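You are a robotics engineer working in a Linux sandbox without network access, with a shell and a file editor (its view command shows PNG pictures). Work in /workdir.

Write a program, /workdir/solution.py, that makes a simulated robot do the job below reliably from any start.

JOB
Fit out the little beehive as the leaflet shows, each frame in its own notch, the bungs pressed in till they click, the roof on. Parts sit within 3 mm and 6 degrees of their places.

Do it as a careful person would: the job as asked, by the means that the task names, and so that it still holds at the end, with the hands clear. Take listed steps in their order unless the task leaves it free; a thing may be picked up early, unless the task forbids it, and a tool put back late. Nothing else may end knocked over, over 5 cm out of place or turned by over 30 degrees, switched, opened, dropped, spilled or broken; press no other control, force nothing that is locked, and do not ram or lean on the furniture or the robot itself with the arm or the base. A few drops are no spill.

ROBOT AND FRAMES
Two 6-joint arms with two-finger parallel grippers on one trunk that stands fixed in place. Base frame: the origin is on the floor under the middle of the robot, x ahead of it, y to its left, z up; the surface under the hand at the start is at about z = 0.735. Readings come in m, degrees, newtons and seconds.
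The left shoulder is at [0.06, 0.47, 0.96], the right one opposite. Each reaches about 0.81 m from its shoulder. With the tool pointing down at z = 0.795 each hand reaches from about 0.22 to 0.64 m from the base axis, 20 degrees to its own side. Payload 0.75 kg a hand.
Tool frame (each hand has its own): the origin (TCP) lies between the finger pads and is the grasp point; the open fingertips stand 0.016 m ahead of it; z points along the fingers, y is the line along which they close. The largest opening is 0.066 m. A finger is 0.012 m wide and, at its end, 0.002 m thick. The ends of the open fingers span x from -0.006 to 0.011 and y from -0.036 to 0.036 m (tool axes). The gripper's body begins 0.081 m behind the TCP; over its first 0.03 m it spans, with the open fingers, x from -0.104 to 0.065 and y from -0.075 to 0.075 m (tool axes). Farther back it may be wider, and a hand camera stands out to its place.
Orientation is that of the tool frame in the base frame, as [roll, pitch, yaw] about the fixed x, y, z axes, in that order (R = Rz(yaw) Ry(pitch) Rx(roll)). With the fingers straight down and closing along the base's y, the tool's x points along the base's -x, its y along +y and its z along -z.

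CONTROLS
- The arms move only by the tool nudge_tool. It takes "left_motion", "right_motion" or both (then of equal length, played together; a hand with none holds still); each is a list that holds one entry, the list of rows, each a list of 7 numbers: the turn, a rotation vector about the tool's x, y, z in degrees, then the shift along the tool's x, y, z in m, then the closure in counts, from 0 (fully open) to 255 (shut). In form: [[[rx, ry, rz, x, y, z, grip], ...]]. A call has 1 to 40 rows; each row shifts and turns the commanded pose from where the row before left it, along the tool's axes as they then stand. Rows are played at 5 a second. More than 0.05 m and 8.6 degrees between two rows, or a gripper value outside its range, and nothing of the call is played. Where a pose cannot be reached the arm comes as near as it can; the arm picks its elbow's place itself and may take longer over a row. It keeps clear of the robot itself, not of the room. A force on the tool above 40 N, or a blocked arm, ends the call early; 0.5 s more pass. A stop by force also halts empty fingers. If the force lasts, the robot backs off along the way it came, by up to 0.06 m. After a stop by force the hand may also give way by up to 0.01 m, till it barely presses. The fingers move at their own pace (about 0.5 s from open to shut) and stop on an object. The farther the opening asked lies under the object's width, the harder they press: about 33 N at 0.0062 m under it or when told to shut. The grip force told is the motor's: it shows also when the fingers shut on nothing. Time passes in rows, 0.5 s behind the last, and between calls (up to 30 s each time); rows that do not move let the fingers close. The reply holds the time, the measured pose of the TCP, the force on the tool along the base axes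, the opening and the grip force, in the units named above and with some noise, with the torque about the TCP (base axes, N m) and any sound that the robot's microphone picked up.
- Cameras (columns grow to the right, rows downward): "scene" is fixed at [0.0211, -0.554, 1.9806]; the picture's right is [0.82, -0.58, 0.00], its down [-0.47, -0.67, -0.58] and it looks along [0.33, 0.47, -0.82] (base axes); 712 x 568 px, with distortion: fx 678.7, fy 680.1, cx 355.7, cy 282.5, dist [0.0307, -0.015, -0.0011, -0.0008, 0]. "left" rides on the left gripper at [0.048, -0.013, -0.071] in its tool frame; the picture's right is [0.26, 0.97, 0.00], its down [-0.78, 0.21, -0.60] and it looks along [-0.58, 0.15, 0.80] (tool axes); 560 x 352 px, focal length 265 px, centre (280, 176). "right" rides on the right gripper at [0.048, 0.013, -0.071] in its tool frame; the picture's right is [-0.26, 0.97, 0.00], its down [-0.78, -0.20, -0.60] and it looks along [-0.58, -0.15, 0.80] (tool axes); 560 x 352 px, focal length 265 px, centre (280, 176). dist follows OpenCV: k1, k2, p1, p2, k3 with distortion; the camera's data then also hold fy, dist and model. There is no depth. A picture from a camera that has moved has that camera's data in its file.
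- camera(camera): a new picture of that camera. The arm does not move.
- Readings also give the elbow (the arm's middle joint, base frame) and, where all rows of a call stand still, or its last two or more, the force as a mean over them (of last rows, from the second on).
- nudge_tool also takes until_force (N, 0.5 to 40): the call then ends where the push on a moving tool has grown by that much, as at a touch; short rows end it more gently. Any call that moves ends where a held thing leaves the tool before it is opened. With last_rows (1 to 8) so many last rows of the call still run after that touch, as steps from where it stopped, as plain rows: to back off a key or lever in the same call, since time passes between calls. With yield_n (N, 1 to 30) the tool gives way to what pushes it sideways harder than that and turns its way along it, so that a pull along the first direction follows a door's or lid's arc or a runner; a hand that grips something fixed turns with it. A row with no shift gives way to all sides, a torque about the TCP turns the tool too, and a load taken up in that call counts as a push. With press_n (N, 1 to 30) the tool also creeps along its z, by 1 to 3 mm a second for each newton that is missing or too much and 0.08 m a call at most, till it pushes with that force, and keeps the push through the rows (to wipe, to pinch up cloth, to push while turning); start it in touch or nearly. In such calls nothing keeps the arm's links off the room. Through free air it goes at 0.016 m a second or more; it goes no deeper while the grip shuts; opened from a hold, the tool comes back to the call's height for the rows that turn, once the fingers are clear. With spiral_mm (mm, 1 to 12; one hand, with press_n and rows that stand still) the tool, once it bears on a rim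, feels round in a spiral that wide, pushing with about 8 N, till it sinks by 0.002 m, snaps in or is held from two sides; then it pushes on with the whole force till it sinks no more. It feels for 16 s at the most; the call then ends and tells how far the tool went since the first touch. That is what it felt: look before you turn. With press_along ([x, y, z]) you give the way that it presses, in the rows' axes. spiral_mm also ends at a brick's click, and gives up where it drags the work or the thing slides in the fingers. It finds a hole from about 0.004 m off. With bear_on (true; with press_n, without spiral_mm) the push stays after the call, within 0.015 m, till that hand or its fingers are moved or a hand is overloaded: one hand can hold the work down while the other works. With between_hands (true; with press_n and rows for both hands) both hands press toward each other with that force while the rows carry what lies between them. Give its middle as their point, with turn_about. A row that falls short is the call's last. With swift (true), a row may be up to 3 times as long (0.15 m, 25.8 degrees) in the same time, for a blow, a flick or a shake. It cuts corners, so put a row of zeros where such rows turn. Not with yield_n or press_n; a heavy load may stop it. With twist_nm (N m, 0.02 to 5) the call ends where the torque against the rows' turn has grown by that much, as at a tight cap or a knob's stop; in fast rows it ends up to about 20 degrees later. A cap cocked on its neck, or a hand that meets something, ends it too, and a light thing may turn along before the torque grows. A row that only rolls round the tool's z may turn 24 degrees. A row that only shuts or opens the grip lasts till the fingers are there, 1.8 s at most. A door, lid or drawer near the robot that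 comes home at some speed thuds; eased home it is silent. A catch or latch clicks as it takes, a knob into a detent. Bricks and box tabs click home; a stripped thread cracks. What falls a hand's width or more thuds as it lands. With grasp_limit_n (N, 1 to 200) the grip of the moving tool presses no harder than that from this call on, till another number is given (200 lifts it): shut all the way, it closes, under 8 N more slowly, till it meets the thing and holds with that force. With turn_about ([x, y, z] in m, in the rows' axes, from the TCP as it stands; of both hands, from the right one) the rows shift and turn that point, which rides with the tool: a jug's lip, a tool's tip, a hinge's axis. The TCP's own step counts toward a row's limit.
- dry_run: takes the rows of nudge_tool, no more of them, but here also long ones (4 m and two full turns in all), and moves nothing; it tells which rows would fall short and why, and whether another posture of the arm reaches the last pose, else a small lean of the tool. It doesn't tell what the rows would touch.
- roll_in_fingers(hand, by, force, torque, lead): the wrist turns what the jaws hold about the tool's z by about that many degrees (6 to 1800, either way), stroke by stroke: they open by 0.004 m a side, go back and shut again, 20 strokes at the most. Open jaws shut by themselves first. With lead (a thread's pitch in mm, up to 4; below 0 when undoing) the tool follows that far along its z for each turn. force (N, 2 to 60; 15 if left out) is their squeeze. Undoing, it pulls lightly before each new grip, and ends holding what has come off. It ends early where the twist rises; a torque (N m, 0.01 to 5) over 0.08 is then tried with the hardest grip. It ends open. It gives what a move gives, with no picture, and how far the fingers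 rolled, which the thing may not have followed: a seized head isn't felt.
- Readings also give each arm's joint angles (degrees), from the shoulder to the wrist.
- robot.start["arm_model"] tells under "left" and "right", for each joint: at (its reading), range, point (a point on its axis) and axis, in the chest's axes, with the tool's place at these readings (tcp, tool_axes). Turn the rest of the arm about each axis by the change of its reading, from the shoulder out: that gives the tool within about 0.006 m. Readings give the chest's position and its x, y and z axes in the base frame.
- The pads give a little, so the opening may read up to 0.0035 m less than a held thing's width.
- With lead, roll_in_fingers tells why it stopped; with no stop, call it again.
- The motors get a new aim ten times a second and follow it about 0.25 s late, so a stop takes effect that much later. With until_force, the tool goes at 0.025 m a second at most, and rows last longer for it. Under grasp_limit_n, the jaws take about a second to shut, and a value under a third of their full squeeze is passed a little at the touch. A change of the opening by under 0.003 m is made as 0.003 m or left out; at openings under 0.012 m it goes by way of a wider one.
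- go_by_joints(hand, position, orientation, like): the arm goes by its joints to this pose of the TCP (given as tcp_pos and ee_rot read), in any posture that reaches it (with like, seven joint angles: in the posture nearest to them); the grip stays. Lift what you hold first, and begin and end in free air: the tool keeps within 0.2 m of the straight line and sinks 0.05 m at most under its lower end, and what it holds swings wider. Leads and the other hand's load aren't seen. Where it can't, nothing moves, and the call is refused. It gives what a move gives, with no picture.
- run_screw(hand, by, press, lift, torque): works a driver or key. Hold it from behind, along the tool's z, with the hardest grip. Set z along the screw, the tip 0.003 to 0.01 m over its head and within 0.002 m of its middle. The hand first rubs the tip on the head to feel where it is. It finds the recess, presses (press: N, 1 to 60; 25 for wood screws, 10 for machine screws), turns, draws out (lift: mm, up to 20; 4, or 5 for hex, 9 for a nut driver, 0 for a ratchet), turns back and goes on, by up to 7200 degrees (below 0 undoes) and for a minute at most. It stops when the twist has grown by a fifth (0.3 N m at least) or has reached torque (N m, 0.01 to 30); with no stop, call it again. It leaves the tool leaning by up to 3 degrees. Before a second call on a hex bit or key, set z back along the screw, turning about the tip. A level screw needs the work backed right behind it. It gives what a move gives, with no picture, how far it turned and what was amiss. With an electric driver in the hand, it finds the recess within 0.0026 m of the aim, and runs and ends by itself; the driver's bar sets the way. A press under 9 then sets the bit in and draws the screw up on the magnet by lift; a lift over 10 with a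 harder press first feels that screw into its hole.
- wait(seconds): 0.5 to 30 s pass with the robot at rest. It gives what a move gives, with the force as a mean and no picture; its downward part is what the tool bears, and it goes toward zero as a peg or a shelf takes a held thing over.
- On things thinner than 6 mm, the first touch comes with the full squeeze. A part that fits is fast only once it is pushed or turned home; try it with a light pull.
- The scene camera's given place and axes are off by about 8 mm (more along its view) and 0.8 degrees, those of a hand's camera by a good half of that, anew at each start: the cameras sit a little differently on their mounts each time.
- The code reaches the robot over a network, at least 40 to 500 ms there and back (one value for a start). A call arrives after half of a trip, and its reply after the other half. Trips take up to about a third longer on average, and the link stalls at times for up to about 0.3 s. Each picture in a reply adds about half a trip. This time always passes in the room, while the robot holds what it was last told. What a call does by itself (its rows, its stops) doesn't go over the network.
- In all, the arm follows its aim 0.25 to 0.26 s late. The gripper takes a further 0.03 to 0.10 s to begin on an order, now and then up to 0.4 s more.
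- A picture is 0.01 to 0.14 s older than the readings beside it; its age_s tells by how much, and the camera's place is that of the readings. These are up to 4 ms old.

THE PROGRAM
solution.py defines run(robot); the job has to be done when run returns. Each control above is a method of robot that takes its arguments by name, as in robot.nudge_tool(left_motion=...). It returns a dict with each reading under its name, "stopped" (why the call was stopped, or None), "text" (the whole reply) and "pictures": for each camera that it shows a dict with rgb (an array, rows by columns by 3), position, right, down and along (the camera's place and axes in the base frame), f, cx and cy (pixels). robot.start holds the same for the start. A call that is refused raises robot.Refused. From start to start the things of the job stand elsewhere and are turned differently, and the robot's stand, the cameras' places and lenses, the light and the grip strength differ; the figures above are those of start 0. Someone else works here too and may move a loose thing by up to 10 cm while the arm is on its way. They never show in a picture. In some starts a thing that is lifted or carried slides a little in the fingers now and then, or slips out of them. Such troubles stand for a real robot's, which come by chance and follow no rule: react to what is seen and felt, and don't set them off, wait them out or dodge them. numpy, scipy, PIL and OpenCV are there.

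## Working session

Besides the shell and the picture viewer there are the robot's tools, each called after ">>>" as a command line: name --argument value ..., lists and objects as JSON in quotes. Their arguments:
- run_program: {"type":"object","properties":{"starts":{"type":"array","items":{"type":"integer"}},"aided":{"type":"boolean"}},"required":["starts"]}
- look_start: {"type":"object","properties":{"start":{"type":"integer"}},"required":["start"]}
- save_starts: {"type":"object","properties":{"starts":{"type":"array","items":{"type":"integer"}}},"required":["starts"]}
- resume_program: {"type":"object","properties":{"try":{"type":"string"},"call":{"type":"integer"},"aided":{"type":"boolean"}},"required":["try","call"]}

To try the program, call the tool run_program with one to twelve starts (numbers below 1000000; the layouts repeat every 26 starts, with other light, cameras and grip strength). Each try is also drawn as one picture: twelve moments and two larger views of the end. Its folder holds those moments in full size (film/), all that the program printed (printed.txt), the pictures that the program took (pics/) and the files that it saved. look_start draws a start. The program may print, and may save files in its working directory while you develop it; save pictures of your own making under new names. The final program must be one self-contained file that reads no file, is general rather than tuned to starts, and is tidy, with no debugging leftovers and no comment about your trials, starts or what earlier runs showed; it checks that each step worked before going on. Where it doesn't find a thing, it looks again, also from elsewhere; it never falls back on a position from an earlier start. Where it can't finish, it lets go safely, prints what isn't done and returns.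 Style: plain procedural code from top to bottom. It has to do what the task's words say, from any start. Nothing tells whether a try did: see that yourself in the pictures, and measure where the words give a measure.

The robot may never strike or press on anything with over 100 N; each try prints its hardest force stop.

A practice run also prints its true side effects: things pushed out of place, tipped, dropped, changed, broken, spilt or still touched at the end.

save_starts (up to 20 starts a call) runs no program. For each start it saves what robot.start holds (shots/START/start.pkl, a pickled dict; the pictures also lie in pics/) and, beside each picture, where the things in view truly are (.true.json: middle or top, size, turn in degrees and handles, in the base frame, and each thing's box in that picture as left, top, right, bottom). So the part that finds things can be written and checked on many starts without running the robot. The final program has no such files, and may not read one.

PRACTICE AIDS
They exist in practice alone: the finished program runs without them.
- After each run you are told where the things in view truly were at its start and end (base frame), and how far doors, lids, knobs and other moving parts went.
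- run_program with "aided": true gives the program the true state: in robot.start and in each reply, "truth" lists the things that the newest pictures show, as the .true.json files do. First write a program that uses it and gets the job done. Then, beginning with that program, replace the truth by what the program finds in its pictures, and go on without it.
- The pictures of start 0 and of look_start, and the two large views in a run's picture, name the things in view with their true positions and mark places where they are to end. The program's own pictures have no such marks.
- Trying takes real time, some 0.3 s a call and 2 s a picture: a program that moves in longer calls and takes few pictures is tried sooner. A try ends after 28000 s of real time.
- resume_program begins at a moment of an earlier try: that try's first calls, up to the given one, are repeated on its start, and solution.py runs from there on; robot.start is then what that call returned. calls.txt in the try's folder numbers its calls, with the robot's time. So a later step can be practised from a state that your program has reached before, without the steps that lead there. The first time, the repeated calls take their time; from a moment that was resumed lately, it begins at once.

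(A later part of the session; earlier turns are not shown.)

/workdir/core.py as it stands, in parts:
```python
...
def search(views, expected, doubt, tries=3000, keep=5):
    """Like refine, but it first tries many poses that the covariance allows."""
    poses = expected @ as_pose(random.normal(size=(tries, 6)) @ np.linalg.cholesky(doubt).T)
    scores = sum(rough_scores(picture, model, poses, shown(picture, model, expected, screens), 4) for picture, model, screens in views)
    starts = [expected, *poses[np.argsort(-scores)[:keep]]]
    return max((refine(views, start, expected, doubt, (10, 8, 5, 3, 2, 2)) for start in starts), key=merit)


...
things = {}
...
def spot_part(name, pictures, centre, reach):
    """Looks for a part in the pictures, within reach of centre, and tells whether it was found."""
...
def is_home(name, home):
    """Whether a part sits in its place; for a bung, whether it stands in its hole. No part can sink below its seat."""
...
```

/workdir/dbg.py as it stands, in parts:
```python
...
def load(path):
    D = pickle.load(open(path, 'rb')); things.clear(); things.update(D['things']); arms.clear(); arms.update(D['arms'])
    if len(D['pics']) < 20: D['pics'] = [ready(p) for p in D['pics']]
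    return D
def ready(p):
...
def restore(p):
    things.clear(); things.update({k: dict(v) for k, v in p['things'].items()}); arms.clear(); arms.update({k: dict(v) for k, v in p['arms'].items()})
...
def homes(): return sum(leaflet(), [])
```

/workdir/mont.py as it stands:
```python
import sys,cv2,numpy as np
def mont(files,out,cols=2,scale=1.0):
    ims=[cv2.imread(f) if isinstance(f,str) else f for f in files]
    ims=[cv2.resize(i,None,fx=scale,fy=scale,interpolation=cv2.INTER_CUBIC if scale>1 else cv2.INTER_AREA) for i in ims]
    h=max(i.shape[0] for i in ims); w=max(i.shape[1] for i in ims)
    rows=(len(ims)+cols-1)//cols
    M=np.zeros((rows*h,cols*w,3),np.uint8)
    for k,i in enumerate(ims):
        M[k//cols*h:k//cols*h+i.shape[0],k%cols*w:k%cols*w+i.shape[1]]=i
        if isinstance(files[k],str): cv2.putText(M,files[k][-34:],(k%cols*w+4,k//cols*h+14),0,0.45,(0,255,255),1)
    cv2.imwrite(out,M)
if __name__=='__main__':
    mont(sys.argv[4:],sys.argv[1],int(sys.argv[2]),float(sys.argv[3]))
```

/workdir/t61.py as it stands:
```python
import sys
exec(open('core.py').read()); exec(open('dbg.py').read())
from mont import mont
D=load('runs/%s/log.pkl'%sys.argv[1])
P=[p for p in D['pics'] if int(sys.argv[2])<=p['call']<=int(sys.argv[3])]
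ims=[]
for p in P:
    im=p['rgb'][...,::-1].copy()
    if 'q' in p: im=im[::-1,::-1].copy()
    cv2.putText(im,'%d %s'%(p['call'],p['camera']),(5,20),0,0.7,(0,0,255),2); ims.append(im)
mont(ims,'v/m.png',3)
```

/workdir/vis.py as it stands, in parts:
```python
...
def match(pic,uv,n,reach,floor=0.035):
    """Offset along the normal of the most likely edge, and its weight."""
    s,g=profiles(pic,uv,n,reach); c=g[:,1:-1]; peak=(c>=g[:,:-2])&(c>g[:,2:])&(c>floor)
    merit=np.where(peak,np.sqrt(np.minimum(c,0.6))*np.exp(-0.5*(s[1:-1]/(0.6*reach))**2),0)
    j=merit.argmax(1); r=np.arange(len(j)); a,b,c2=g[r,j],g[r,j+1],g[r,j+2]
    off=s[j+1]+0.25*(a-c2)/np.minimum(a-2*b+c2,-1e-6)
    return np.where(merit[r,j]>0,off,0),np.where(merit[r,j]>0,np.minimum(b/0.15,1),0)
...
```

```bash
cd /workdir && awk -F'[][ ]' '{n=$2+0} /^\[/{keep=(n>=690 && n<=792)} keep' runs/041_start42/notes.txt | cut -c1-230 | head -70; python3 - <<'EOF'
import pickle,numpy as np
D=pickle.load(open('runs/041_start42/log.pkl','rb'))
for p in D['pics']:
    if p['call']>690 and p['call']<1085:
        print(p['call'],p['camera'],[(np.round(np.array(t['centre'])*1000).tolist(),t['tilt'],t['yaw']) for t in p['truth'] or [] if 'bung' in t['name'] and t['centre'][2]>0.85 or 'crown' in t['name']])
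EOF
python3 t61.py 041_start42 780 960
```

```text
[694 1369s] hive 2 score 0.71 n 268 [-0.3  1.5 -0.2  0.1  0.  -0.2]
[694 1369s] HIVE MOVED [-0.1  1.   0.   0.   0.  -0.2]
[694 1369s] confirm first bung score 0.79 n 86 strain 2.1 at [566.2  74.1 866.3   0.8  -1.4  75.2]
[694 1369s] MISS first bung [ 0.76 -2.55  4.61] 1.591
[694 1369s] MISS first bung [ 0.76 -2.55  4.61] 1.591
   lower 1.2 0.0 -16.2 r0.7 o0 f3 | 1.4 -0.1 -9.2 r1.2 o0 f1 | -1.5 0.3 -9.6 r0.5 o4 f4 | -1.2 -0.3 -5.2 r0.4 o4 f4 | -1.3 1.8 -2.3 r0.5 o4 f8 (5)
[703 1381s] press 13 [14.4 -7.3 14.8] None height 2.3
   lower 0.8 -0.9 -19.6 r0.3 o0 f3 | 0.3 -0.5 -13.8 r0.2 o0 f2 | -0.6 0.0 -11.1 r0.2 o1 f3 | -1.3 -0.1 -7.3 r0.1 o1 f4 | -0.1 -0.9 -2.2 r0.5 o0 f3 | -0.0 -0.8 -2.0 r0.3 o2 f3 | -0.1 -0.8 -1.8 r0.4 o3 f5 | -0.3 -0.6 -1.7 r0.4 o5 f6
[719 1398s] press 24 [ 5.2  3.  30.8] None height 1.7
   lower -0.1 -1.0 -17.4 r0.4 o0 f3 | -0.6 0.2 -12.8 r0.5 o0 f2 | 0.1 -0.3 -8.3 r0.6 o0 f4 | -0.2 -0.1 -4.4 r0.7 o0 f2 | 0.9 1.4 -1.5 r0.6 o0 f3 | 0.7 1.7 -0.5 r0.6 o1 f2 (6)
[728 1408s] press 27 [11.6 -6.8 12.9] snap height 0.5
   lower -1.3 1.5 -18.4 r0.5 o0 f3 | 0.1 -0.4 -11.3 r0.3 o0 f3 | 1.4 -0.5 -8.1 r0.8 o1 f2 | -0.1 -0.5 -5.1 r0.7 o1 f2 | -1.1 -0.5 -4.1 r0.6 o3 f3 | -1.3 -0.4 -1.3 r0.6 o3 f3 | -0.5 0.1 -0.0 r0.5 o3 f4 (7)
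[743 1424s] press 21 [ 2.8 -1.  21.7] None height 0.0
   lower -0.1 -0.4 -17.2 r0.2 o0 f3 | -0.5 -0.3 -14.3 r0.2 o1 f4 | -0.0 -0.3 -9.7 r0.5 o0 f4 | 0.4 -0.3 -5.9 r0.5 o1 f3 | 0.5 0.1 -0.7 r0.7 o0 f3 | 0.4 -0.0 0.4 r0.7 o0 f2 (6)
[757 1438s] press 21 [ 17.7 -11.   26.5] None height -0.4
[758 1440s] CHECKPOINT
[761 1458s] confirm second bung score 0.75 n 72 strain 0.0 at [ 497.  -310.2  744.9   -0.6   -0.5   -0.3]
[761 1458s] PLAN second bung right 2.913 (1, 0) [ 492.1 -301.7  767.8 -179.9  -35.7  -60.3] True
[763 1463s] before second bung score 0.68 n 97 strain 0.1 at [ 496.9 -309.9  744.8   -0.9   -0.4   -0.3] [-0.1  0.3 -0.1 -0.4  0.1 -0. ] opening 0.05
   lower 2.1 0.7 -12.4 r0.3 o0 f4 | 1.3 0.2 -8.0 r0.5 o0 f3 | -0.1 0.2 -4.5 r0.8 o0 f3 | 0.3 0.7 -1.8 r0.8 o0 f3 | 0.6 0.9 0.5 r0.7 o0 f4 (5)
[769 1471s] closed 0.026 0.028
[771 1472s] held second bung 1 score 0.84 n 68 [-1.2 -0.3  1.9 -0.1 -2.1 -0.1] width 26.0 SLID
[772 1480s] watch 84 [ 578.1  202.8 1007.4  165.5  -62.7  -95.4]
[775 1489s] base score 0.69 n 593 strain 1.6 [ 0.9 -1.2 -0.2 -0.  -0.   0.2]
[775 1489s] base score 0.56 n 540 strain 1.2 [ 0.6 -0.1 -0.6 -0.  -0.   0.2]
[775 1489s] held second bung 2 score 0.78 n 106 [ 0.   0.2 -0.5  0.   0.  -0. ] width 26.0 
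   lower -0.1 0.9 -18.9 r0.2 o0 f4 | -0.5 0.7 -15.8 r0.2 o1 f4 | 0.1 1.5 -7.1 r0.5 o0 f2 | 1.1 1.0 -2.5 r0.8 o0 f0 | -0.3 -1.8 -2.5 r0.3 o3 f3 | -0.3 -1.9 -0.9 r0.3 o4 f2 | -0.3 -1.9 -0.9 r0.3 o6 f4 | -0.7 -2.1 -0.7 r0.4 o8 f8 (9)
[786 1499s] base score 0.69 n 561 strain 2.0 [ 1.1 -1.2 -0.3 -0.  -0.   0.2]
[786 1499s] base score 0.43 n 425 strain 0.7 [ 0.5 -0.4 -0.4 -0.1 -0.   0.2]
[786 1499s] hive 2 score 0.00 n 0 [0. 0. 0. 0. 0. 0.]
[786 1499s] base score 0.43 n 425 strain 0.7 [ 0.5 -0.4 -0.4 -0.1 -0.   0.2]
[786 1499s] hive 2 score 0.00 n 0 [0. 0. 0. 0. 0. 0.]
[786 1499s] held second bung 1 score 0.83 n 18 [-0.3  0.1 -2.  -0.  -1.3 -0. ] width 26.0 SLID
[786 1499s] gate 0.012 end 0.004 heights 5.1 5.7 [1.3 1.1 5.4 0.9 0.7 0.6]
[786 1499s] seated second bung drop 0.004 attempt 0
[792 1520s] hive 2 score 0.77 n 279 [-0.3 -1.2 -0.1 -0.   0.1 -0. ]
[792 1520s] confirm second bung score 0.38 n 88 strain 0.1 at [566.1 -63.  863.1   0.1  -0.2  60.1]
694 left [([557.0, 14.0, 872.0], 0, -90.0), ([557.0, 84.0, 877.0], 2, -119.0)]
761 right [([557.0, 14.0, 872.0], 0, -90.0), ([557.0, 84.0, 871.0], 0, -120.0)]
763 right [([557.0, 14.0, 872.0], 0, -90.0), ([557.0, 84.0, 871.0], 0, -120.0)]
771 right [([557.0, 14.0, 872.0], 0, -90.0), ([557.0, 84.0, 871.0], 0, -120.0)]
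774 right [([557.0, 14.0, 872.0], 0, -90.0), ([556.0, -52.0, 898.0], 1, -30.0), ([557.0, 84.0, 871.0], 0, -120.0)]
775 left [([557.0, 14.0, 872.0], 0, -90.0), ([556.0, -52.0, 898.0], 1, -30.0), ([557.0, 84.0, 871.0], 0, -120.0)]
785 right [([557.0, 14.0, 872.0], 0, -90.0), ([557.0, -52.0, 878.0], 1, -29.0), ([557.0, 84.0, 871.0], 0, -120.0)]
786 left [([557.0, 14.0, 872.0], 0, -90.0), ([557.0, -52.0, 878.0], 1, -29.0), ([557.0, 84.0, 871.0], 0, -120.0)]
792 left [([557.0, 14.0, 872.0], 0, -90.0), ([557.0, -54.0, 875.0], 30, -18.0), ([557.0, 84.0, 871.0], 0, -120.0)]
797 right [([557.0, 14.0, 872.0], 0, -90.0), ([557.0, -54.0, 875.0], 30, -18.0), ([557.0, 84.0, 871.0], 0, -120.0)]
799 right [([557.0, 14.0, 872.0], 0, -90.0), ([557.0, -54.0, 875.0], 30, -18.0), ([557.0, 84.0, 871.0], 0, -120.0)]
801 right [([557.0, 14.0, 872.0], 0, -90.0), ([557.0, -54.0, 875.0], 30, -18.0), ([557.0, 84.0, 871.0], 0, -120.0)]
803 right [([557.0, 14.0, 872.0], 0, -90.0), ([557.0, -54.0, 875.0], 30, -18.0), ([557.0, 84.0, 871.0], 0, -120.0)]
808 left [([557.0, 14.0, 872.0], 0, -90.0), ([557.0, -54.0, 875.0], 30, -18.0), ([557.0, 84.0, 871.0], 0, -120.0)]
810 left [([557.0, 14.0, 872.0], 0, -90.0), ([557.0, -54.0, 875.0], 30, -18.0), ([557.0, 84.0, 871.0], 0, -120.0)]
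814 right [([557.0, 14.0, 872.0], 0, -90.0), ([557.0, -54.0, 875.0], 30, -18.0), ([557.0, 84.0, 871.0], 0, -120.0)]
818 right [([557.0, 14.0, 872.0], 0, -90.0), ([557.0, -54.0, 875.0], 30, -18.0), ([557.0, 84.0, 871.0], 0, -120.0)]
936 left [([556.0, 13.0, 872.0], 0, -90.0), ([557.0, -55.0, 875.0], 29, -19.0), ([556.0, 83.0, 871.0], 0, -120.0)]
939 right [([556.0, 13.0, 872.0], 0, -90.0), ([557.0, -55.0, 875.0], 29, -19.0), ([556.0, 83.0, 871.0], 0, -120.0)]
941 right [([556.0, 13.0, 872.0], 0, -90.0), ([557.0, -55.0, 875.0], 29, -19.0), ([556.0, 83.0, 871.0], 0, -120.0)]
943 right [([556.0, 13.0, 872.0], 0, -90.0), ([557.0, -55.0, 875.0], 29, -19.0), ([556.0, 83.0, 871.0], 0, -120.0)]
946 right [([556.0, 13.0, 872.0], 0, -90.0), ([557.0, -55.0, 875.0], 29, -19.0), ([556.0, 83.0, 871.0], 0, -120.0)]
949 right [([556.0, 13.0, 872.0], 0, -90.0), ([557.0, -55.0, 875.0], 29, -19.0), ([556.0, 83.0, 871.0], 0, -120.0)]
952 right [([556.0, 13.0, 872.0], 0, -90.0), ([557.0, -55.0, 875.0], 29, -19.0), ([556.0, 83.0, 871.0], 0, -120.0)]
954 right [([556.0, 13.0, 872.0], 0, -90.0), ([557.0, -55.0, 875.0], 29, -19.0), ([556.0, 83.0, 871.0], 0, -120.0)]
1072 right [([556.0, 13.0, 872.0], 0, -90.0), ([557.0, -56.0, 877.0], 47, -31.0), ([556.0, 83.0, 871.0], 0, -120.0)]
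1074 right [([556.0, 13.0, 872.0], 0, -90.0), ([557.0, -56.0, 877.0], 47, -31.0), ([556.0, 83.0, 871.0], 0, -120.0)]
1076 right [([556.0, 13.0, 872.0], 0, -90.0), ([557.0, -56.0, 877.0], 47, -31.0), ([556.0, 83.0, 871.0], 0, -120.0)]
1078 right [([556.0, 13.0, 872.0], 0, -90.0), ([557.0, -56.0, 877.0], 47, -31.0), ([556.0, 83.0, 871.0], 0, -120.0)]
1080 right [([556.0, 13.0, 872.0], 0, -90.0), ([557.0, -56.0, 877.0], 47, -31.0), ([556.0, 83.0, 871.0], 0, -120.0)]
1084 left [([556.0, 13.0, 872.0], 0, -90.0), ([557.0, -56.0, 877.0], 47, -31.0), ([556.0, 83.0, 871.0], 0, -120.0)]
```

View /workdir/v/m.png

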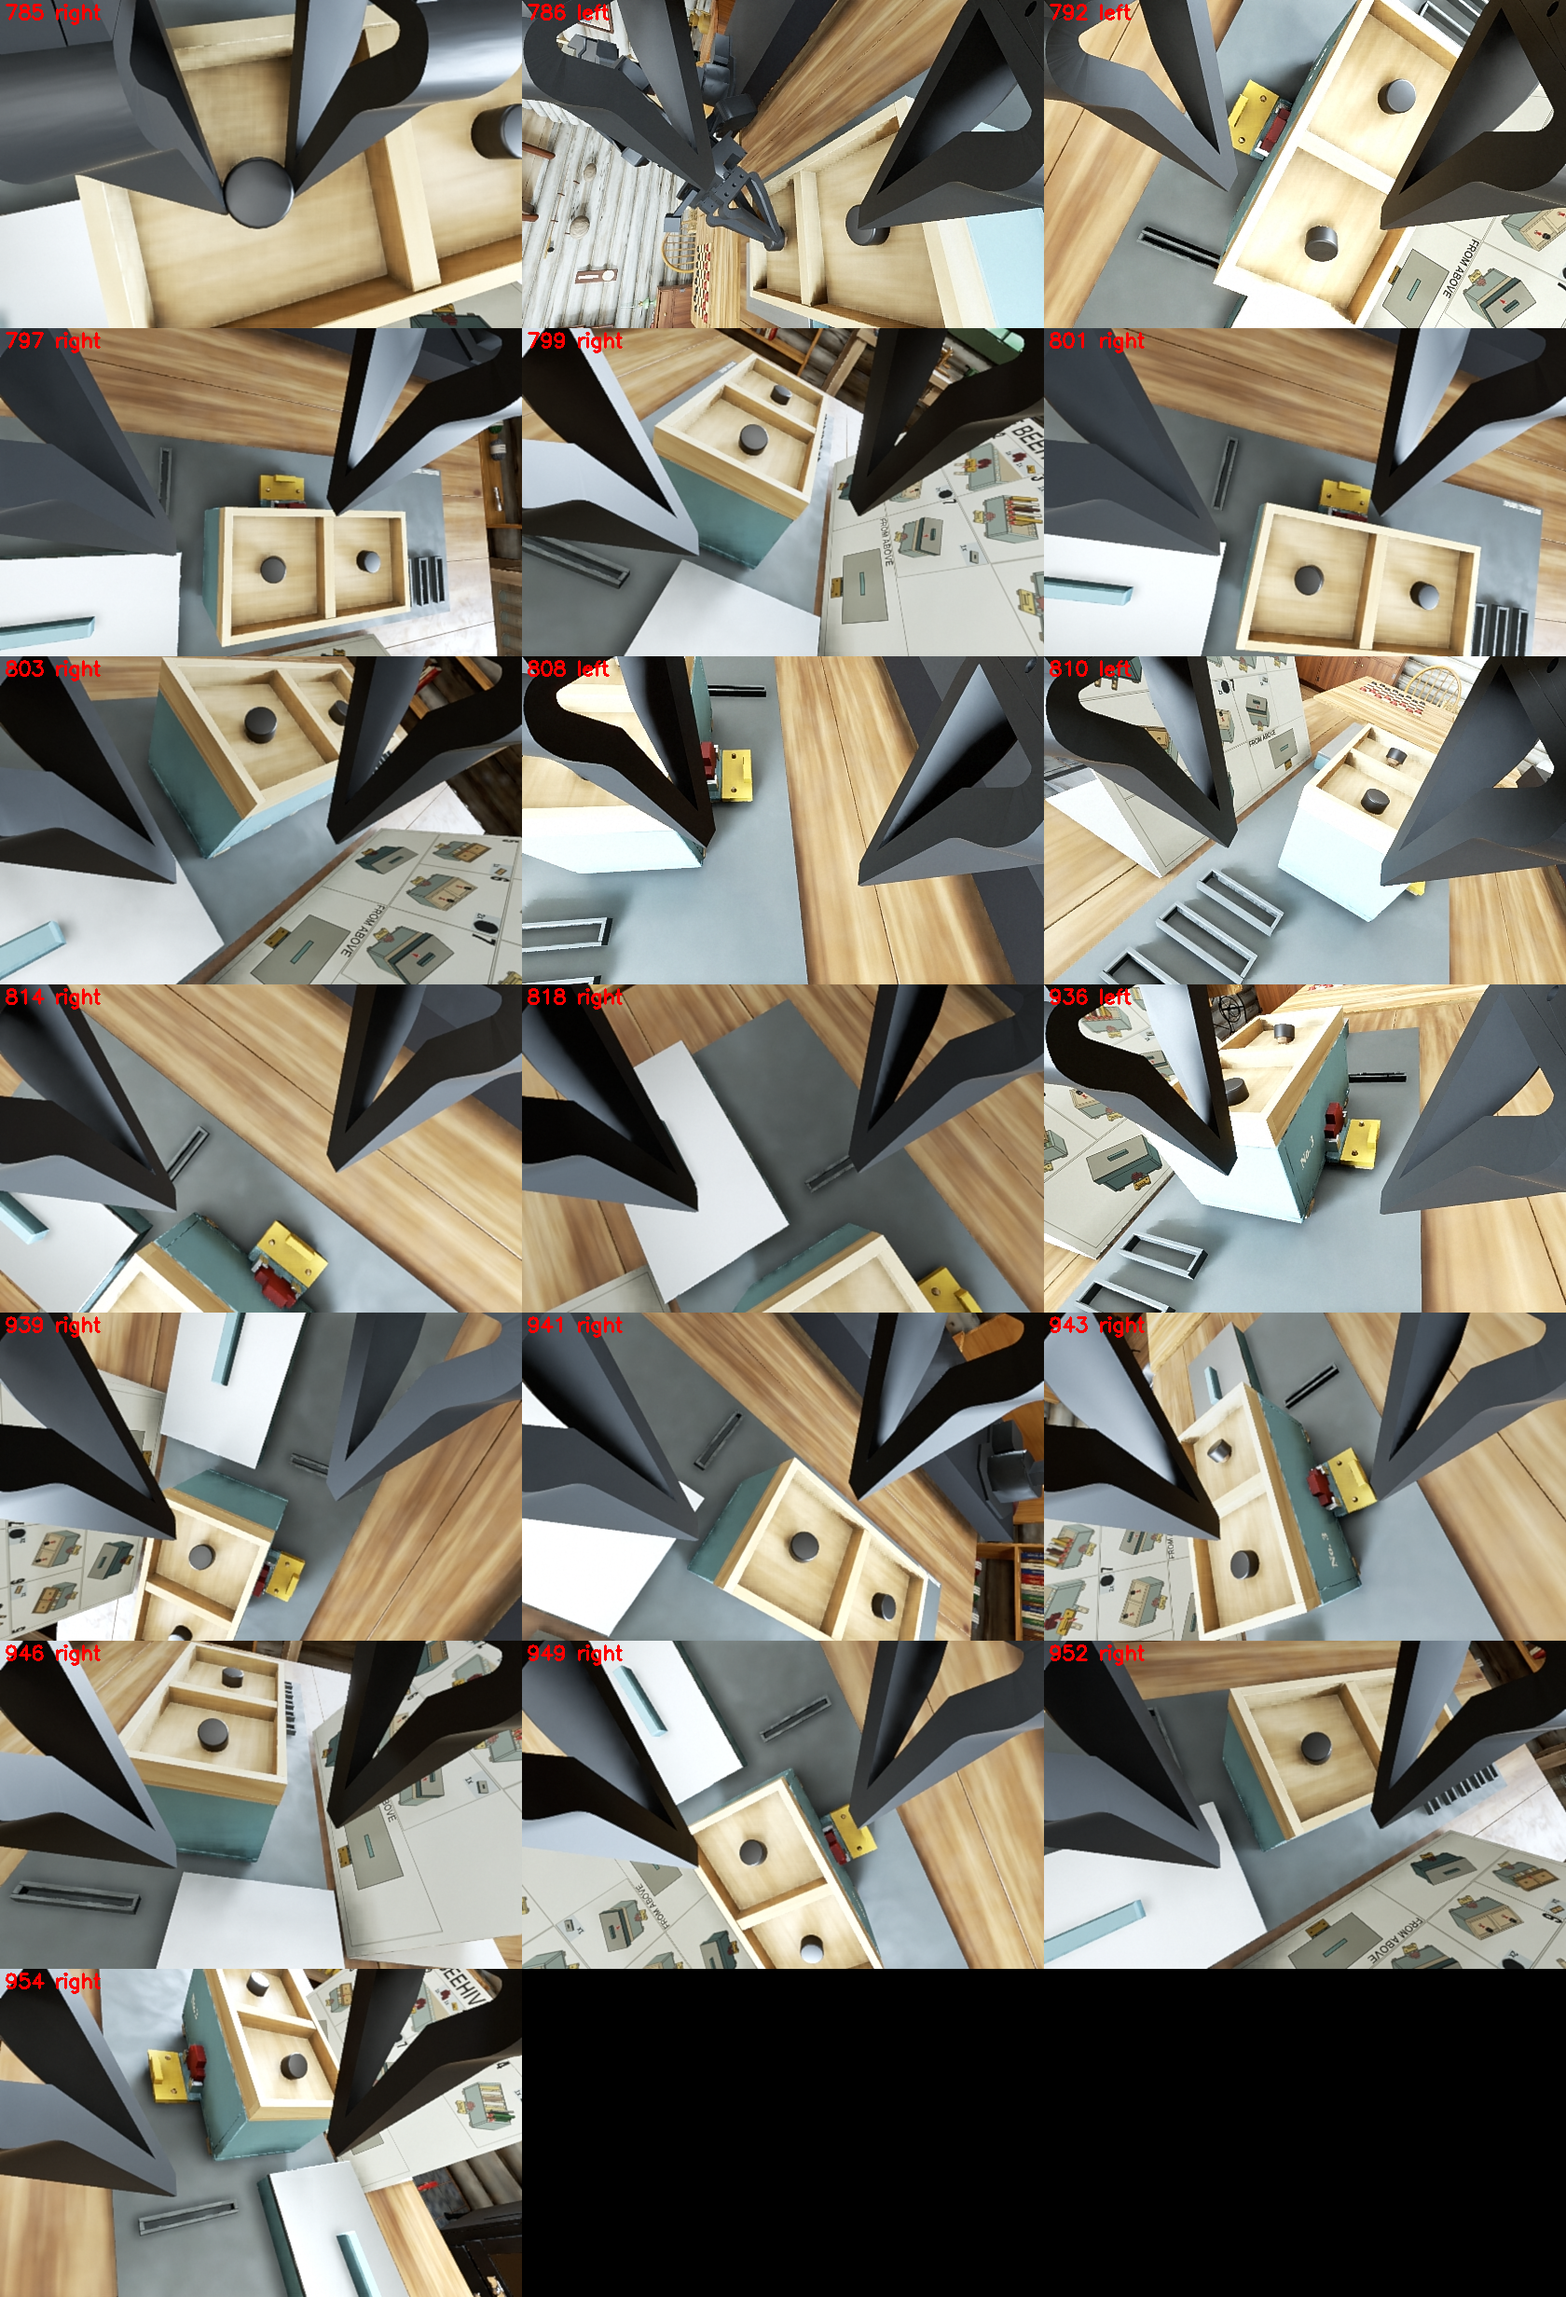

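```bash
cd /workdir && cat > t72.py <<'EOF'
import pickle,numpy as np,glob,re,sys,os
np.set_printoptions(precision=1,suppress=True,linewidth=220)
for d in sorted(sum((glob.glob('runs/'+a+'*') for a in sys.argv[1:]),[])):
    if not os.path.exists(d+'/log.pkl'): continue
    L=open(d+'/notes.txt').read().split('\n'); P=pickle.load(open(d+'/log.pkl','rb'))['pics']
    def true(p,y):
        c=[t for t in p['truth'] or [] if 'crown' in t['name']]
        if not c: return None
        a=np.radians(c[0]['yaw']+90); a=(a+np.pi/2)%np.pi-np.pi/2; R=np.array([[np.cos(a),np.sin(a),0],[-np.sin(a),np.cos(a),0],[0,0,1]])
        for t in p['truth']:
            e=R@(np.array(t['centre'])-c[0]['centre'])*1000-[0,y,-1]
            if 'bung' in t['name'] and np.linalg.norm(e)<25: return '%s t%d'%(e,t['tilt'])
    for i,l in enumerate(L):
        m=re.match(r'\[(\d+) .*seated (\w+) bung drop 0.004 attempt (\d)',l)
        if not m: continue
        n=int(m.group(1)); y=69.5 if m.group(2)=='first' else -69.5
        a=[true(p,y) for p in P if n-1<=p['call']<=n]; b=[true(p,y) for p in P if p['call']>n][:1]
        low=[x for x in L[:i] if 'lower' in x][-1].split('|')[-1].split()
        rest=[]
        for x in L[i+1:]:
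            if 'CHECKPOINT' in x or 'seated' in x: break
            rest.append(x)
        miss=[re.search(r'bung (\[.*)',x).group(1) for x in rest if 'MISS' in x][:1]
        print(d[5:].replace('start',''),m.group(2)[0],'ctl',low[:3],'own',re.search(r'\[[^]]*\]$',L[i-1]).group(0)[:18],'true',a[-1],'->',b[0],'est',miss,''.join('S' if 'snap' in x else '.' for x in rest if '] press' in x))
EOF
python3 t72.py 034 037 040 041 | tr -d "'," | tr -s ' '
```

```text
034_0 f ctl [-0.4 -0.2 -0.6] own [ 0.4 -0.6 5.2 -0 true [0. 0.5 6. ] t1 -> [0. 0.5 6. ] t1 est [[1.61 0.15 4.61] 0.6651] .S
034_0 s ctl [-0.8 -1.2 -0.8] own [-0. -0.3 4.8 -0 true [-0.2 -0.5 5. ] t1 -> [-0.2 -0.5 5. ] t0 est [[1.27 1.29 3.31] 0.5826] .S
034_2 f ctl [-0.5 0.5 -1.0] own [ 0.1 -0.4 5.2 0 true [0. 0.5 6. ] t4 -> [0. 0.5 6. ] t4 est [[ 0.6 -0.19 4.64] 0.5222] .
034_2 s ctl [-0.0 -0.1 -0.8] own [ 0.9 -0.8 4.9 -0 true [ 0. -0.5 6. ] t3 -> [ 0. -0.5 6. ] t3 est [[1.28 0.05 2.85] 0.5128] ..S
034_3 f ctl [-0.4 -1.5 -1.3] own [ 0.3 -0.3 5. 0 true [0. 0.5 6. ] t1 -> [0. 0.5 6. ] t1 est [[1.18 1.63 3.74] 0.3018] ..S
034_3 s ctl [0.2 0.5 -1.2] own [-0.2 -0.6 5.3 -0 true [ 0. -1.5 6. ] t1 -> [ 0. -1.5 6. ] t1 est [[ 1.27 -0.24 3.23] 0.2727] .S
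034_9 f ctl [-1.3 -1.1 -0.4] own [ 0.4 -2.6 4.4 -0 true [-0.4 0.5 5. ] t1 -> [-0.4 0.5 5. ] t1 est [[2.52 0.89 3.88] 1.181] .S
034_9 s ctl [0.1 -0.5 -0.5] own [ 0.3 0. 4.6 -0 true [0.4 0.5 6. ] t1 -> [0.4 0.5 6. ] t1 est [[1.5 0.42 3.48] 0.373] S
037_10 f ctl [-0.7 -0.9 -1.2] own [-0.2 0.3 5.6 0 true None -> None est [[-1.94 0.05 4.09] 0.2319] ..S..
037_10 s ctl [-0.1 -0.7 -0.7] own [ 1.9 -0.2 4.1 0 true [ 1. -0.5 -0. ] t0 -> [ 1. -0.5 -0. ] t0 est [[-0.88 -0.17 4.4 ] 0.307] .S..
037_13 f ctl [-0.3 -0.5 -0.5] own [ 0. 0. 5.2 0 true None -> None est [[-1.19 -0.52 3. ] 0.2508] .....
037_13 s ctl [0.2 -1.6 -1.8] own [-0.1 0.4 5.4 0 true [ 0.2 -0.5 -0. ] t0 -> [ 0.2 -0.5 -0. ] t0 est [[ 0.72 -1.38 4.44] 0.9144] .S..
037_14 f ctl [0.2 2.1 -2.2] own [-1.8 -0.5 6.4 0 true [ 0. -1.5 7. ] t0 -> [0. 2.5 5. ] t9 est [[1.12 2.45 3.48] 1.123] ...
037_14 s ctl [-0.8 -0.2 -1.3] own [-0.3 -0.2 5. 0 true [ 0. -0.5 6. ] t1 -> [ 0. -0.5 6. ] t1 est [[1.35 0.56 4.42] 0.3827] .S..
037_20 f ctl [-0.0 -0.2 -0.9] own [ 0.3 -0. 5.3 -2 true None -> None est [[-1.16 0.04 4.2 ] 0.6801] ..S..
037_20 s ctl [-0.3 -0.4 -1.2] own [ 0.1 0.1 5.2 0 true [ 0.2 -0.5 -0. ] t0 -> [ 0.2 -0.5 -0. ] t0 est [[-1.21 -0.32 3.12] 0.2568] ..S..
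037_21 f ctl [0.3 0.6 -2.2] own [-1.3 0.8 6.2 0 true [-0.8 -1.5 7. ] t0 -> [0.2 1.5 5. ] t8 est [[-0.67 2.75 5.02] 1.148] ..S..
037_21 s ctl [1.0 0.2 -1.1] own [-0.8 0.5 5.2 0 true [-0.2 -0.5 6. ] t2 -> [-0.2 -0.5 6. ] t2 est [[1.31 0.2 3.41] 0.2564] ..S..
037_23 f ctl [0.4 -1.1 -0.3] own [ 0.1 -0.1 4.3 -0 true [-0.2 0.5 6. ] t1 -> [-0.2 0.5 6. ] t1 est [[1.31 0.83 3.55] 0.4722] ..S..
037_23 s ctl [0.1 -0.5 -0.6] own [-1. 0.9 4.6 -0 true [-1. -0.5 6. ] t5 -> [-1. -0.5 6. ] t5 est [[ 0.83 -0.11 3.34] 0.318] ..S..
037_6 f ctl [-0.6 -0.2 -2.0] own [ 0.6 -0.4 6.1 0 true [ 0. -0.5 7. ] t1 -> [0. 0.5 7. ] t1 est [[ 1.53 -0.59 3.66] 0.9002] ..S..
037_6 s ctl [-0.5 -0.5 -1.1] own [-0.5 -0.3 5.9 0 true [ 0. -1.5 6. ] t1 -> [ 0. -1.5 6. ] t1 est [[ 0.86 -0.37 3.92] 0.3077] ..S..
037_8 f ctl [-2.4 0.8 -2.0] own [-0.8 -1.8 6.6 0 true [ 3.4 -0.2 7. ] t1 -> [0.3 0.6 4. ] t18 est [[-1.21 -0.94 -1.02] 0.9219] ..S..
037_8 s ctl [0.1 -1.5 -2.0] own [-2.5 1.7 6. -0 true [-1.5 3.3 7. ] t3 -> [-0.3 -1.6 6. ] t7 est [[ 0.51 -1.93 1.58] 1.241] .S..
040_30 f ctl [-0.2 0.8 -0.6] own [-0.5 -0. 4. 0 true [ 1.2 -0.5 6. ] t3 -> [ 1.2 -0.5 6. ] t3 est [[0.69 0.14 5.11] 0.5361] ..S..
040_30 s ctl [-0.2 -0.3 -1.8] own [-0.3 0.9 5.7 0 true [ 1. -0.5 6. ] t2 -> [ 1. -0.5 6. ] t2 est [[1.26 0.3 4.11] 0.3269] ..S..
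040_31 f ctl [-0.1 -0.4 -0.3] own [ 1.5 -0.2 4.6 0 true [0. 1.5 6. ] t4 -> [0. 1.5 6. ] t4 est [[0.62 0.63 4.2 ] 0.6556] ..S..
040_31 s ctl [0.1 0.1 -0.7] own [-0.6 -0. 5.1 0 true [ 0. -0.5 6. ] t1 -> [ 0. -0.5 6. ] t1 est [[ 0.9 -0.52 4.63] 0.6463] ..S..
040_33 f ctl [-0.4 0.2 -1.9] own [ 0.4 -0.5 5.8 -0 true None -> None est [[-1.29 0.57 4.4 ] 0.934] .....
040_33 s ctl [0.2 -0.3 -2.0] own [0. 0.4 6.2 0.7 0 true [ 0. -0.5 -0. ] t1 -> [ 0. -0.5 -0. ] t1 est [[-1.66 -0.13 2.79] 0.423] ..S..
040_34 f ctl [-0.9 -1.1 -0.8] own [ 1.3 -0.3 4.5 0 true [0. 1.5 6. ] t3 -> [0. 1.5 6. ] t3 est [[1.25 0.99 3.66] 0.3014] .....
040_34 s ctl [-0.7 0.4 -2.2] own [-0.6 -0.1 6.1 0 true [-0.2 -0.5 7. ] t1 -> [-0.2 -0.5 7. ] t1 est [[ 1.37 -0.79 5.34] 0.4244] ..S..
040_37 f ctl [-0.2 -0.1 -1.4] own [ 0.2 -0.4 5.7 0 true [1. 0.5 6. ] t2 -> [1. 0.5 6. ] t2 est [[1.28 0.47 3.99] 0.4326] ..S..
040_37 s ctl [-0.4 -1.3 -1.5] own [-0.2 0.4 5.9 0 true [-1. -0.5 7. ] t1 -> [-1. -0.5 7. ] t1 est [[ 0.71 -0.19 4.41] 0.9159] ..S..
040_38 f ctl [0.5 1.7 -2.1] own [-0.3 -0. 6.3 0 true [-1. -1.5 7. ] t1 -> [-1. 2.5 5. ] t10 est [[2.14 2.14 1.6 ] 1.509] ..S..
040_38 s ctl [-0.6 0.5 -2.4] own [ 0. -0.7 6.2 0 true [ 1. -0.5 6. ] t6 -> [-1. -0.5 5. ] t9 est [[0.51 0.67 1.15] 0.2975] ..S..
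040_40 f ctl [-0.4 0.4 -1.1] own [ 1. 0.2 5.2 0 true [0.2 0.5 6. ] t1 -> [0.2 1.5 6. ] t1 est [[0.51 0.25 5.87] 0.6958] ..S..
040_40 s ctl [-0.5 0.4 -0.5] own [-0.3 0.5 4.9 0 true [-1.2 0.5 5. ] t1 -> [-1.2 0.5 5. ] t1 est [[ 0.55 -1.56 2.19] 0.6673] .S..
040_41 f ctl [-0.2 0.8 -0.4] own [-0.2 -0.4 4.7 0 true None -> None est [[-1. 0.13 4.76] 0.3285] ..S..
040_41 s ctl [0.5 -0.3 -0.5] own [ 0.8 -0.1 5.3 0 true [ 0.2 -0.5 -0. ] t0 -> [ 0.2 -0.5 -0. ] t0 est [[-0.18 -1. 4.12] 0.7887] ..S..
040_43 f ctl [0.5 -0.1 -0.2] own [ 0.1 0. 4.8 0 true [1. 0.5 6. ] t1 -> [0. 0.5 6. ] t1 est [[ 0.67 -1.36 2.85] 1.073] ..S..
040_43 s ctl [-0.1 -0.0 -1.7] own [-0.5 0.1 5.7 0 true [ 0. -0.5 7. ] t1 -> [ 0. -0.5 7. ] t1 est [[ 0.18 -1.67 3.35] 0.7967] ..S..
040_44 f ctl [-0.6 0.1 -1.4] own [ 0.8 -0. 4.8 0 true [0. 0.5 6. ] t1 -> [0. 0.5 6. ] t1 est [[0.71 1.12 4.66] 1.54] ..S..
040_44 s ctl [-0.5 -0.4 -0.7] own [-0.7 1.2 5.4 3 true [0. 0.5 6. ] t1 -> [0. 0.5 6. ] t1 est [[ 0.71 -0.07 4.75] 0.8757] ..S..
040_53 f ctl [-0.5 -0.1 -1.6] own [ 0.2 -0. 5.5 0 true [-1. -0.5 6. ] t1 -> [-1. -0.5 6. ] t1 est [[1.74 0.08 3.15] 0.4663] ..S..
040_53 s ctl [0.2 0.1 -1.3] own [ 0.1 -0.6 5.3 -0 true [ 0. -0.5 6. ] t1 -> [ 0. -0.5 6. ] t1 est [[ 2.34 -0.4 3.93] 0.7591] ..S..
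041_42 f ctl [-0.4 1.1 -0.9] own [-0.7 0.3 5.5 0 true [0. 0.5 6. ] t2 -> [0. 0.5 6. ] t2 est [[ 0.76 -2.55 4.61] 1.591] ..S..
041_42 s ctl [-0.7 -2.1 -0.7] own [1.3 1.1 5.4 0.9 0 true [0. 3.5 7. ] t1 -> [0. 1.5 4. ] t30 est [[ 1.02 -2.03 1.72] 15.87] ................
041_45 f ctl [-0.9 -1.6 0.1] own [ 0.8 0.1 4.4 -0 true None -> None est [[-0.86 -0.3 3.94] 0.5815] ...
041_45 s ctl [0.3 0.3 -1.0] own [-0.2 0.1 4.9 0 true [ 0. -0.5 -0. ] t0 -> [ 0. -0.5 -0. ] t0 est [[-1.51 -0.13 2.92] 0.858] ..S..
041_48 f ctl [0.0 -0.8 -0.1] own [ 0.3 0.1 4.2 -0 true [-0.2 0.5 6. ] t2 -> [-0.2 0.5 6. ] t2 est [[2. 0.24 4.24] 0.4094] ..S..
041_48 s ctl [0.3 0.1 -1.3] own [ 0.6 -0.5 4.8 -0 true [ 0.2 -0.5 6. ] t0 -> [ 0.2 -0.5 6. ] t0 est [[ 1.58 -0.74 2.78] 0.5503] .S..
041_50 f ctl [-0.7 -0.6 -0.7] own [-0.4 0.3 5.1 0 true [0. 0.5 7. ] t2 -> [0. 0.5 7. ] t2 est [[ 0.73 -0.39 3.88] 0.9426] ..S..
041_50 s ctl [-0.7 -0.3 -0.8] own [-0.5 -0.4 5.4 -0 true [ 0. -0.5 5. ] t3 -> [-1. -0.5 5. ] t3 est [[ 0.34 -0.35 3.66] 0.5468] ..S..
041_51 f ctl [-1.4 0.2 -1.1] own [-0. -0.5 5.3 0 true None -> None est [[-2.06 -0.4 4.16] 0.8043] ..S..
041_51 s ctl [0.0 0.4 -2.2] own [ 0.1 -0.1 6.3 -0 true [ 0.6 -0.6 -0. ] t0 -> [ 0.6 -0.6 -0. ] t0 est [[-1.01 -0.54 5.15] 0.2877] .S..
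041_52 f ctl [-0.8 0.9 -0.0] own [ 0. -0.1 4.1 -0 true [0. 0.5 6. ] t1 -> [0. 0.5 6. ] t1 est [[ 0.24 -0.06 4.74] 0.8227] .S..
041_52 s ctl [-0.1 -0.8 -1.7] own [ 0. -0.2 5.9 -0 true [0. 0.5 7. ] t1 -> [0. 0.5 7. ] t1 est [[0.49 0.58 1.6 ] 0.2758] ..S..
041_54 f ctl [-0.3 -0.0 -2.0] own [-0.6 -0.9 4.6 -0 true [-0.2 0.5 7. ] t2 -> [-0.2 0.5 7. ] t2 est [[0.6 0. 6.33] 0.9862] .S..
041_54 s ctl [-0.1 0.0 -0.9] own [-0.4 1.4 5.4 3 true [ 0. -0.5 6. ] t2 -> [ 0. -0.5 6. ] t2 est [[1.2 0.19 3. ] 0.07967] ..S..
041_55 f ctl [-1.1 -0.6 -0.8] own [ 0.6 -0.5 4.1 0 true [0. 0.5 6. ] t2 -> [0. 0.5 6. ] t2 est [[1.54 1.92 3.78] 0.9833] .S..
041_55 s ctl [0.5 -0.3 -0.6] own [-0.2 1.9 4.4 0 true [ 0. -0.5 6. ] t1 -> [ 1. -0.5 6. ] t1 est [[1.33 0.25 3.46] 0.6086] ..S..
041_58 f ctl [-0.5 0.0 -0.7] own [ 0.9 -0.1 4.6 0 true [0.4 0.5 5. ] t1 -> [0.4 0.5 5. ] t1 est [[0.76 0.14 2.17] 0.2213] ..S..
041_58 s ctl [-0.2 0.3 -1.6] own [-1.3 0.8 5.7 3 true [-0.5 -1.5 6. ] t2 -> [-0.5 -1.5 6. ] t2 est [[1.68 0.14 4.73] 1.187] ..S..
041_61 f ctl [-0.2 -0.9 -0.3] own [ 0.1 0.3 4.6 0 true [-0.2 0.5 5. ] t0 -> [-0.2 0.5 5. ] t0 est [[-0.09 0.74 4.42] 1.123] ..S..
041_61 s ctl [-0.0 0.1 -1.2] own [-1.5 1.9 5.8 -0 true [-0.8 -0.5 6. ] t2 -> [-0.8 -0.5 6. ] t2 est [[0.53 1.98 3.86] 0.78] .S..
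041_65 f ctl [-0.0 -2.0 -1.4] own [2. 0.7 5.8 0.3 0 true [-0.2 0.5 6. ] t2 -> [-0.2 0.5 6. ] t2 est [[1.19 0.16 3.1 ] 0.2651] ..S..
041_65 s ctl [0.1 -0.4 -0.6] own [-0.1 1. 4.9 0 true [ 0.2 -0.5 6. ] t3 -> [ 0.2 -0.5 6. ] t3 est [[0.2 0.6 4.9] 0.6671] ..S..
041_68 f ctl [-0.8 -0.4 -1.8] own [ 0.4 -0.1 5.9 0 true [0. 0.5 7. ] t1 -> [0. 0.5 7. ] t1 est [[1.26 0.05 4.03] 0.8828] ..S..
041_68 s ctl [-1.7 -0.7 -0.3] own [-0.4 0.4 5.1 5 true [ 1. -0.5 6. ] t5 -> [ 1. -0.5 6. ] t5 est [[-0.77 -1.59 1.75] 0.9571] .S..
```

```bash
cd /workdir; cat > t73.py <<'EOF'
import sys
src=open('core.py').read()
for a in sys.argv[1:]:
    x,y=a.split('=>'); assert x in src,x; src=src.replace(x,y)
exec(src); exec(open('dbg.py').read())
def note(*a): print(*map(short,a))
D=load('runs/041_start42/log.pkl')
for calls in ([797,799],[797,799,801,803],[939,941],[946,949],[946,949,952,954],[1074,1076],[1074,1076,1078,1080]):
    P=[ready(p) for p in D['pics'] if p['call'] in calls]; restore(P[-1]); t=time.time()
    things['second bung']['pose']=None
    ok=spot_part('second bung',P,things['second bung']['last'],0.14)
    if ok: print('   tilt',np.degrees(np.arccos(things['second bung']['pose'][2,2])),time.time()-t, is_home('second bung',homes()[-2][2]))
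EOF
python3 t73.py "(ON_HEAD, 1)]=>(ON_HEAD, 1), (turn(0, 38), 360)]"
```

```text
spot second bung 2 score 0.66 n 121 strain 0.9 at [564.9 -55.4 865.1  35.4  -0.6  13.3]
MISS second bung [0.43 1.01 1.42] 35.44
   tilt 35.43760832380693 1.8596231937408447 False
spot second bung 4 score 0.70 n 263 strain 4.1 at [566.1 -56.9 864.6  30.   -3.   10.5]
MISS second bung [0.69 0.21 1.47] 30.16
   tilt 30.158757600954278 4.353715419769287 False
spot second bung 2 score 0.64 n 122 strain 0.5 at [566.6 -56.7 866.6  37.9  -0.4  -1.1]
MISS second bung [0.22 0.75 2.65] 37.9
   tilt 37.89276365347643 1.9630258083343506 False
spot second bung 2 score 0.66 n 137 strain 0.1 at [567.3 -57.2 866.3  36.3  -1.1  -1.5]
MISS second bung [0.76 0.53 2.49] 36.33
   tilt 36.324218516998066 2.1501402854919434 False
spot second bung 4 score 0.67 n 264 strain 1.0 at [566.4 -58.4 866.1  32.7  -4.1   9.8]
MISS second bung [ 0.5  -0.12  2.63] 32.97
   tilt 32.96880748873045 4.386098623275757 False
spot second bung 2 score 0.68 n 129 strain 0.1 at [568.9 -58.8 867.   39.6   0.5 -15.1]
MISS second bung [ 0.94 -1.37  2.81] 39.63
   tilt 39.617179210916035 2.0799262523651123 False
spot second bung 4 score 0.71 n 260 strain 0.4 at [570.8 -58.7 867.6  42.1   1.6 -25.7]
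MISS second bung [ 1.62 -1.25  3.05] 42.12
   tilt 42.0987880127788 4.368940830230713 False
```

```bash
cd /workdir && cat x13.py; echo ----; cat x13a.py; echo ----; ls runs/041_start42 | head -30; sed -n 783,793p runs/041_start42/calls.txt | cut -c1-150; python3 ev.py 041 | cut -c1-260 | tail -22
```

```text
def run(robot):
    robot = Spy(robot); resume(CK); note_readings(robot.wait(seconds=.5))
    left = list(NAMES)
    try:
        do_step(robot, [p for n in NAMES for p in homes() if p[0] == n], left); print('left', left); persist(robot, lambda: withdraw(robot), 3)
    finally: dump()
----
CK = '/workdir/runs/038_start27/ck159.pkl'; NAMES = ['queen excluder', 'feeder']
----
calls.txt
ck100.pkl
ck135.pkl
ck198.pkl
ck267.pkl
ck332.pkl
ck395.pkl
ck462.pkl
ck532.pkl
ck597.pkl
ck60.pkl
ck633.pkl
ck758.pkl
film
film.png
log.pkl
notes.txt
pics
printed.txt
solution.py
783 1498.1 s nudge_tool
784 1499.0 s nudge_tool
785 1499.2 s camera
786 1499.4 s camera
787 1501.0 s nudge_tool
788 1503.5 s nudge_tool
789 1512.8 s nudge_tool
790 1514.9 s nudge_tool
791 1520.2 s nudge_tool
792 1520.3 s camera
793 1530.4 s nudge_tool
  true entranc0 0.6/0/0 landing0 1.4/0/0 honey f1 0.5/0/0 foundat1 1.3/0/0 brood f0 1.5/0/0 foundat0 0.9/0/0 honey f0 1.2/0/0 queen e0 0.4/0/0 frame f0 0.4/0/0 crown b0 0.2/0/0 feed ho0 0.8/0/0 feed ho1 1.6/1/0 hive ro0 1.0/0/0
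== runs/041_start61 [877 1771s] CH
  attempts entranc:1 landing:1 frame5:0 frame4:0 frame3:0 frame2:0 frame1:0 queenex:0 feeder:0 crownbo:0 firstbu:0 secondb:0 roof:0 | presses 9
   [470 1011s] HIVE MOVED [-0.9  0.6  0.   0.   0.  -0.6]
  own  entranc 0.6/1 landing 1.1/1 frame5 1.2/1 frame4 1.0/1 frame3 0.8/1 frame2 0.7/0 frame1 2.1/4 queenex 0.7/1 feeder 1.5/0 crownbo 1.3/0 roof 1.1/1
  true entranc0 0.6/0/-1 landing0 0.8/0/0 honey f1 0.8/0/0 foundat1 1.1/0/0 brood f0 0.7/0/0 foundat0 0.6/0/0 honey f0 0.6/0/0 queen e0 0.5/0/0 frame f0 0.8/0/0 crown b0 0.6/0/1 feed ho0 1.7/0/0 feed ho1 0.1/2/0 hive ro0 1.1/0/1
== runs/041_start65 [992 1936s] CH
  attempts entranc:0 landing:0 frame5:0 frame5:0 frame4:0 frame4:0 frame3:0 frame2:0 frame1:0 queenex:0 feeder:0 crownbo:0 crownbo:0 firstbu:0 secondb:0 roof:0 | presses 10
   [153 481s] STOP stopped in row 5 (left hand): the held thing left the tool; the commanded pose is now the measured one []
   [153 481s] TROUBLE the left arm was stopped while lifting
   [699 1416s] TROUBLE the crown board is no longer there
   [877 1766s] HIVE MOVED [-0.1  1.   0.   0.   0.  -0.1]
  own  entranc 0.8/0 landing 0.5/0 frame5 0.5/0 frame4 0.2/1 frame3 0.6/0 frame2 0.5/0 frame1 0.8/1 queenex 0.3/0 feeder 0.7/1 crownbo 0.4/0 roof 2.5/0
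  true entranc0 0.6/0/1 landing0 0.5/0/0 honey f1 0.8/0/0 foundat1 0.5/0/0 brood f0 0.8/0/0 foundat0 0.6/0/0 honey f0 0.9/0/0 queen e0 0.5/0/0 frame f0 1.6/0/0 crown b0 0.6/0/0 feed ho0 1.1/0/0 feed ho1 0.1/1/0 hive ro0 1.4/0/0
== runs/041_start68 [928 1775s] CH
  attempts entranc:1 landing:2 frame5:0 frame4:0 frame3:0 frame2:0 frame1:0 queenex:0 feeder:0 crownbo:0 firstbu:0 firstbu:0 secondb:0 roof:0 | presses 9
   [656 1290s] HIVE MOVED [-0.2 -2.   0.   0.   0.   0.1]
   [717 1422s] HIVE MOVED [ 0.6  0.8  0.   0.   0.  -0.4]
   [818 1593s] HIVE MOVED [2.5 0.7 0.  0.  0.  0.1]
   [928 1775s] HIVE MOVED [-1.8 -0.   0.   0.   0.   0. ]
  own  entranc 1.0/0 landing 0.8/1 frame5 1.9/1 frame4 0.5/0 frame3 1.2/1 frame2 0.4/1 frame1 0.6/1 queenex 0.4/0 feeder 0.6/1 crownbo 1.6/0 roof 1.4/1
  true entranc0 0.6/0/0 landing0 0.4/0/1 honey f1 0.2/0/0 foundat1 0.2/0/0 brood f0 1.1/0/0 foundat0 1.0/0/0 honey f0 1.4/0/0 queen e0 0.2/0/0 frame f0 0.1/0/0 crown b0 1.5/0/0 feed ho0 0.5/0/0 feed ho1 1.9/0/0 hive ro0 1.5/0/0
```

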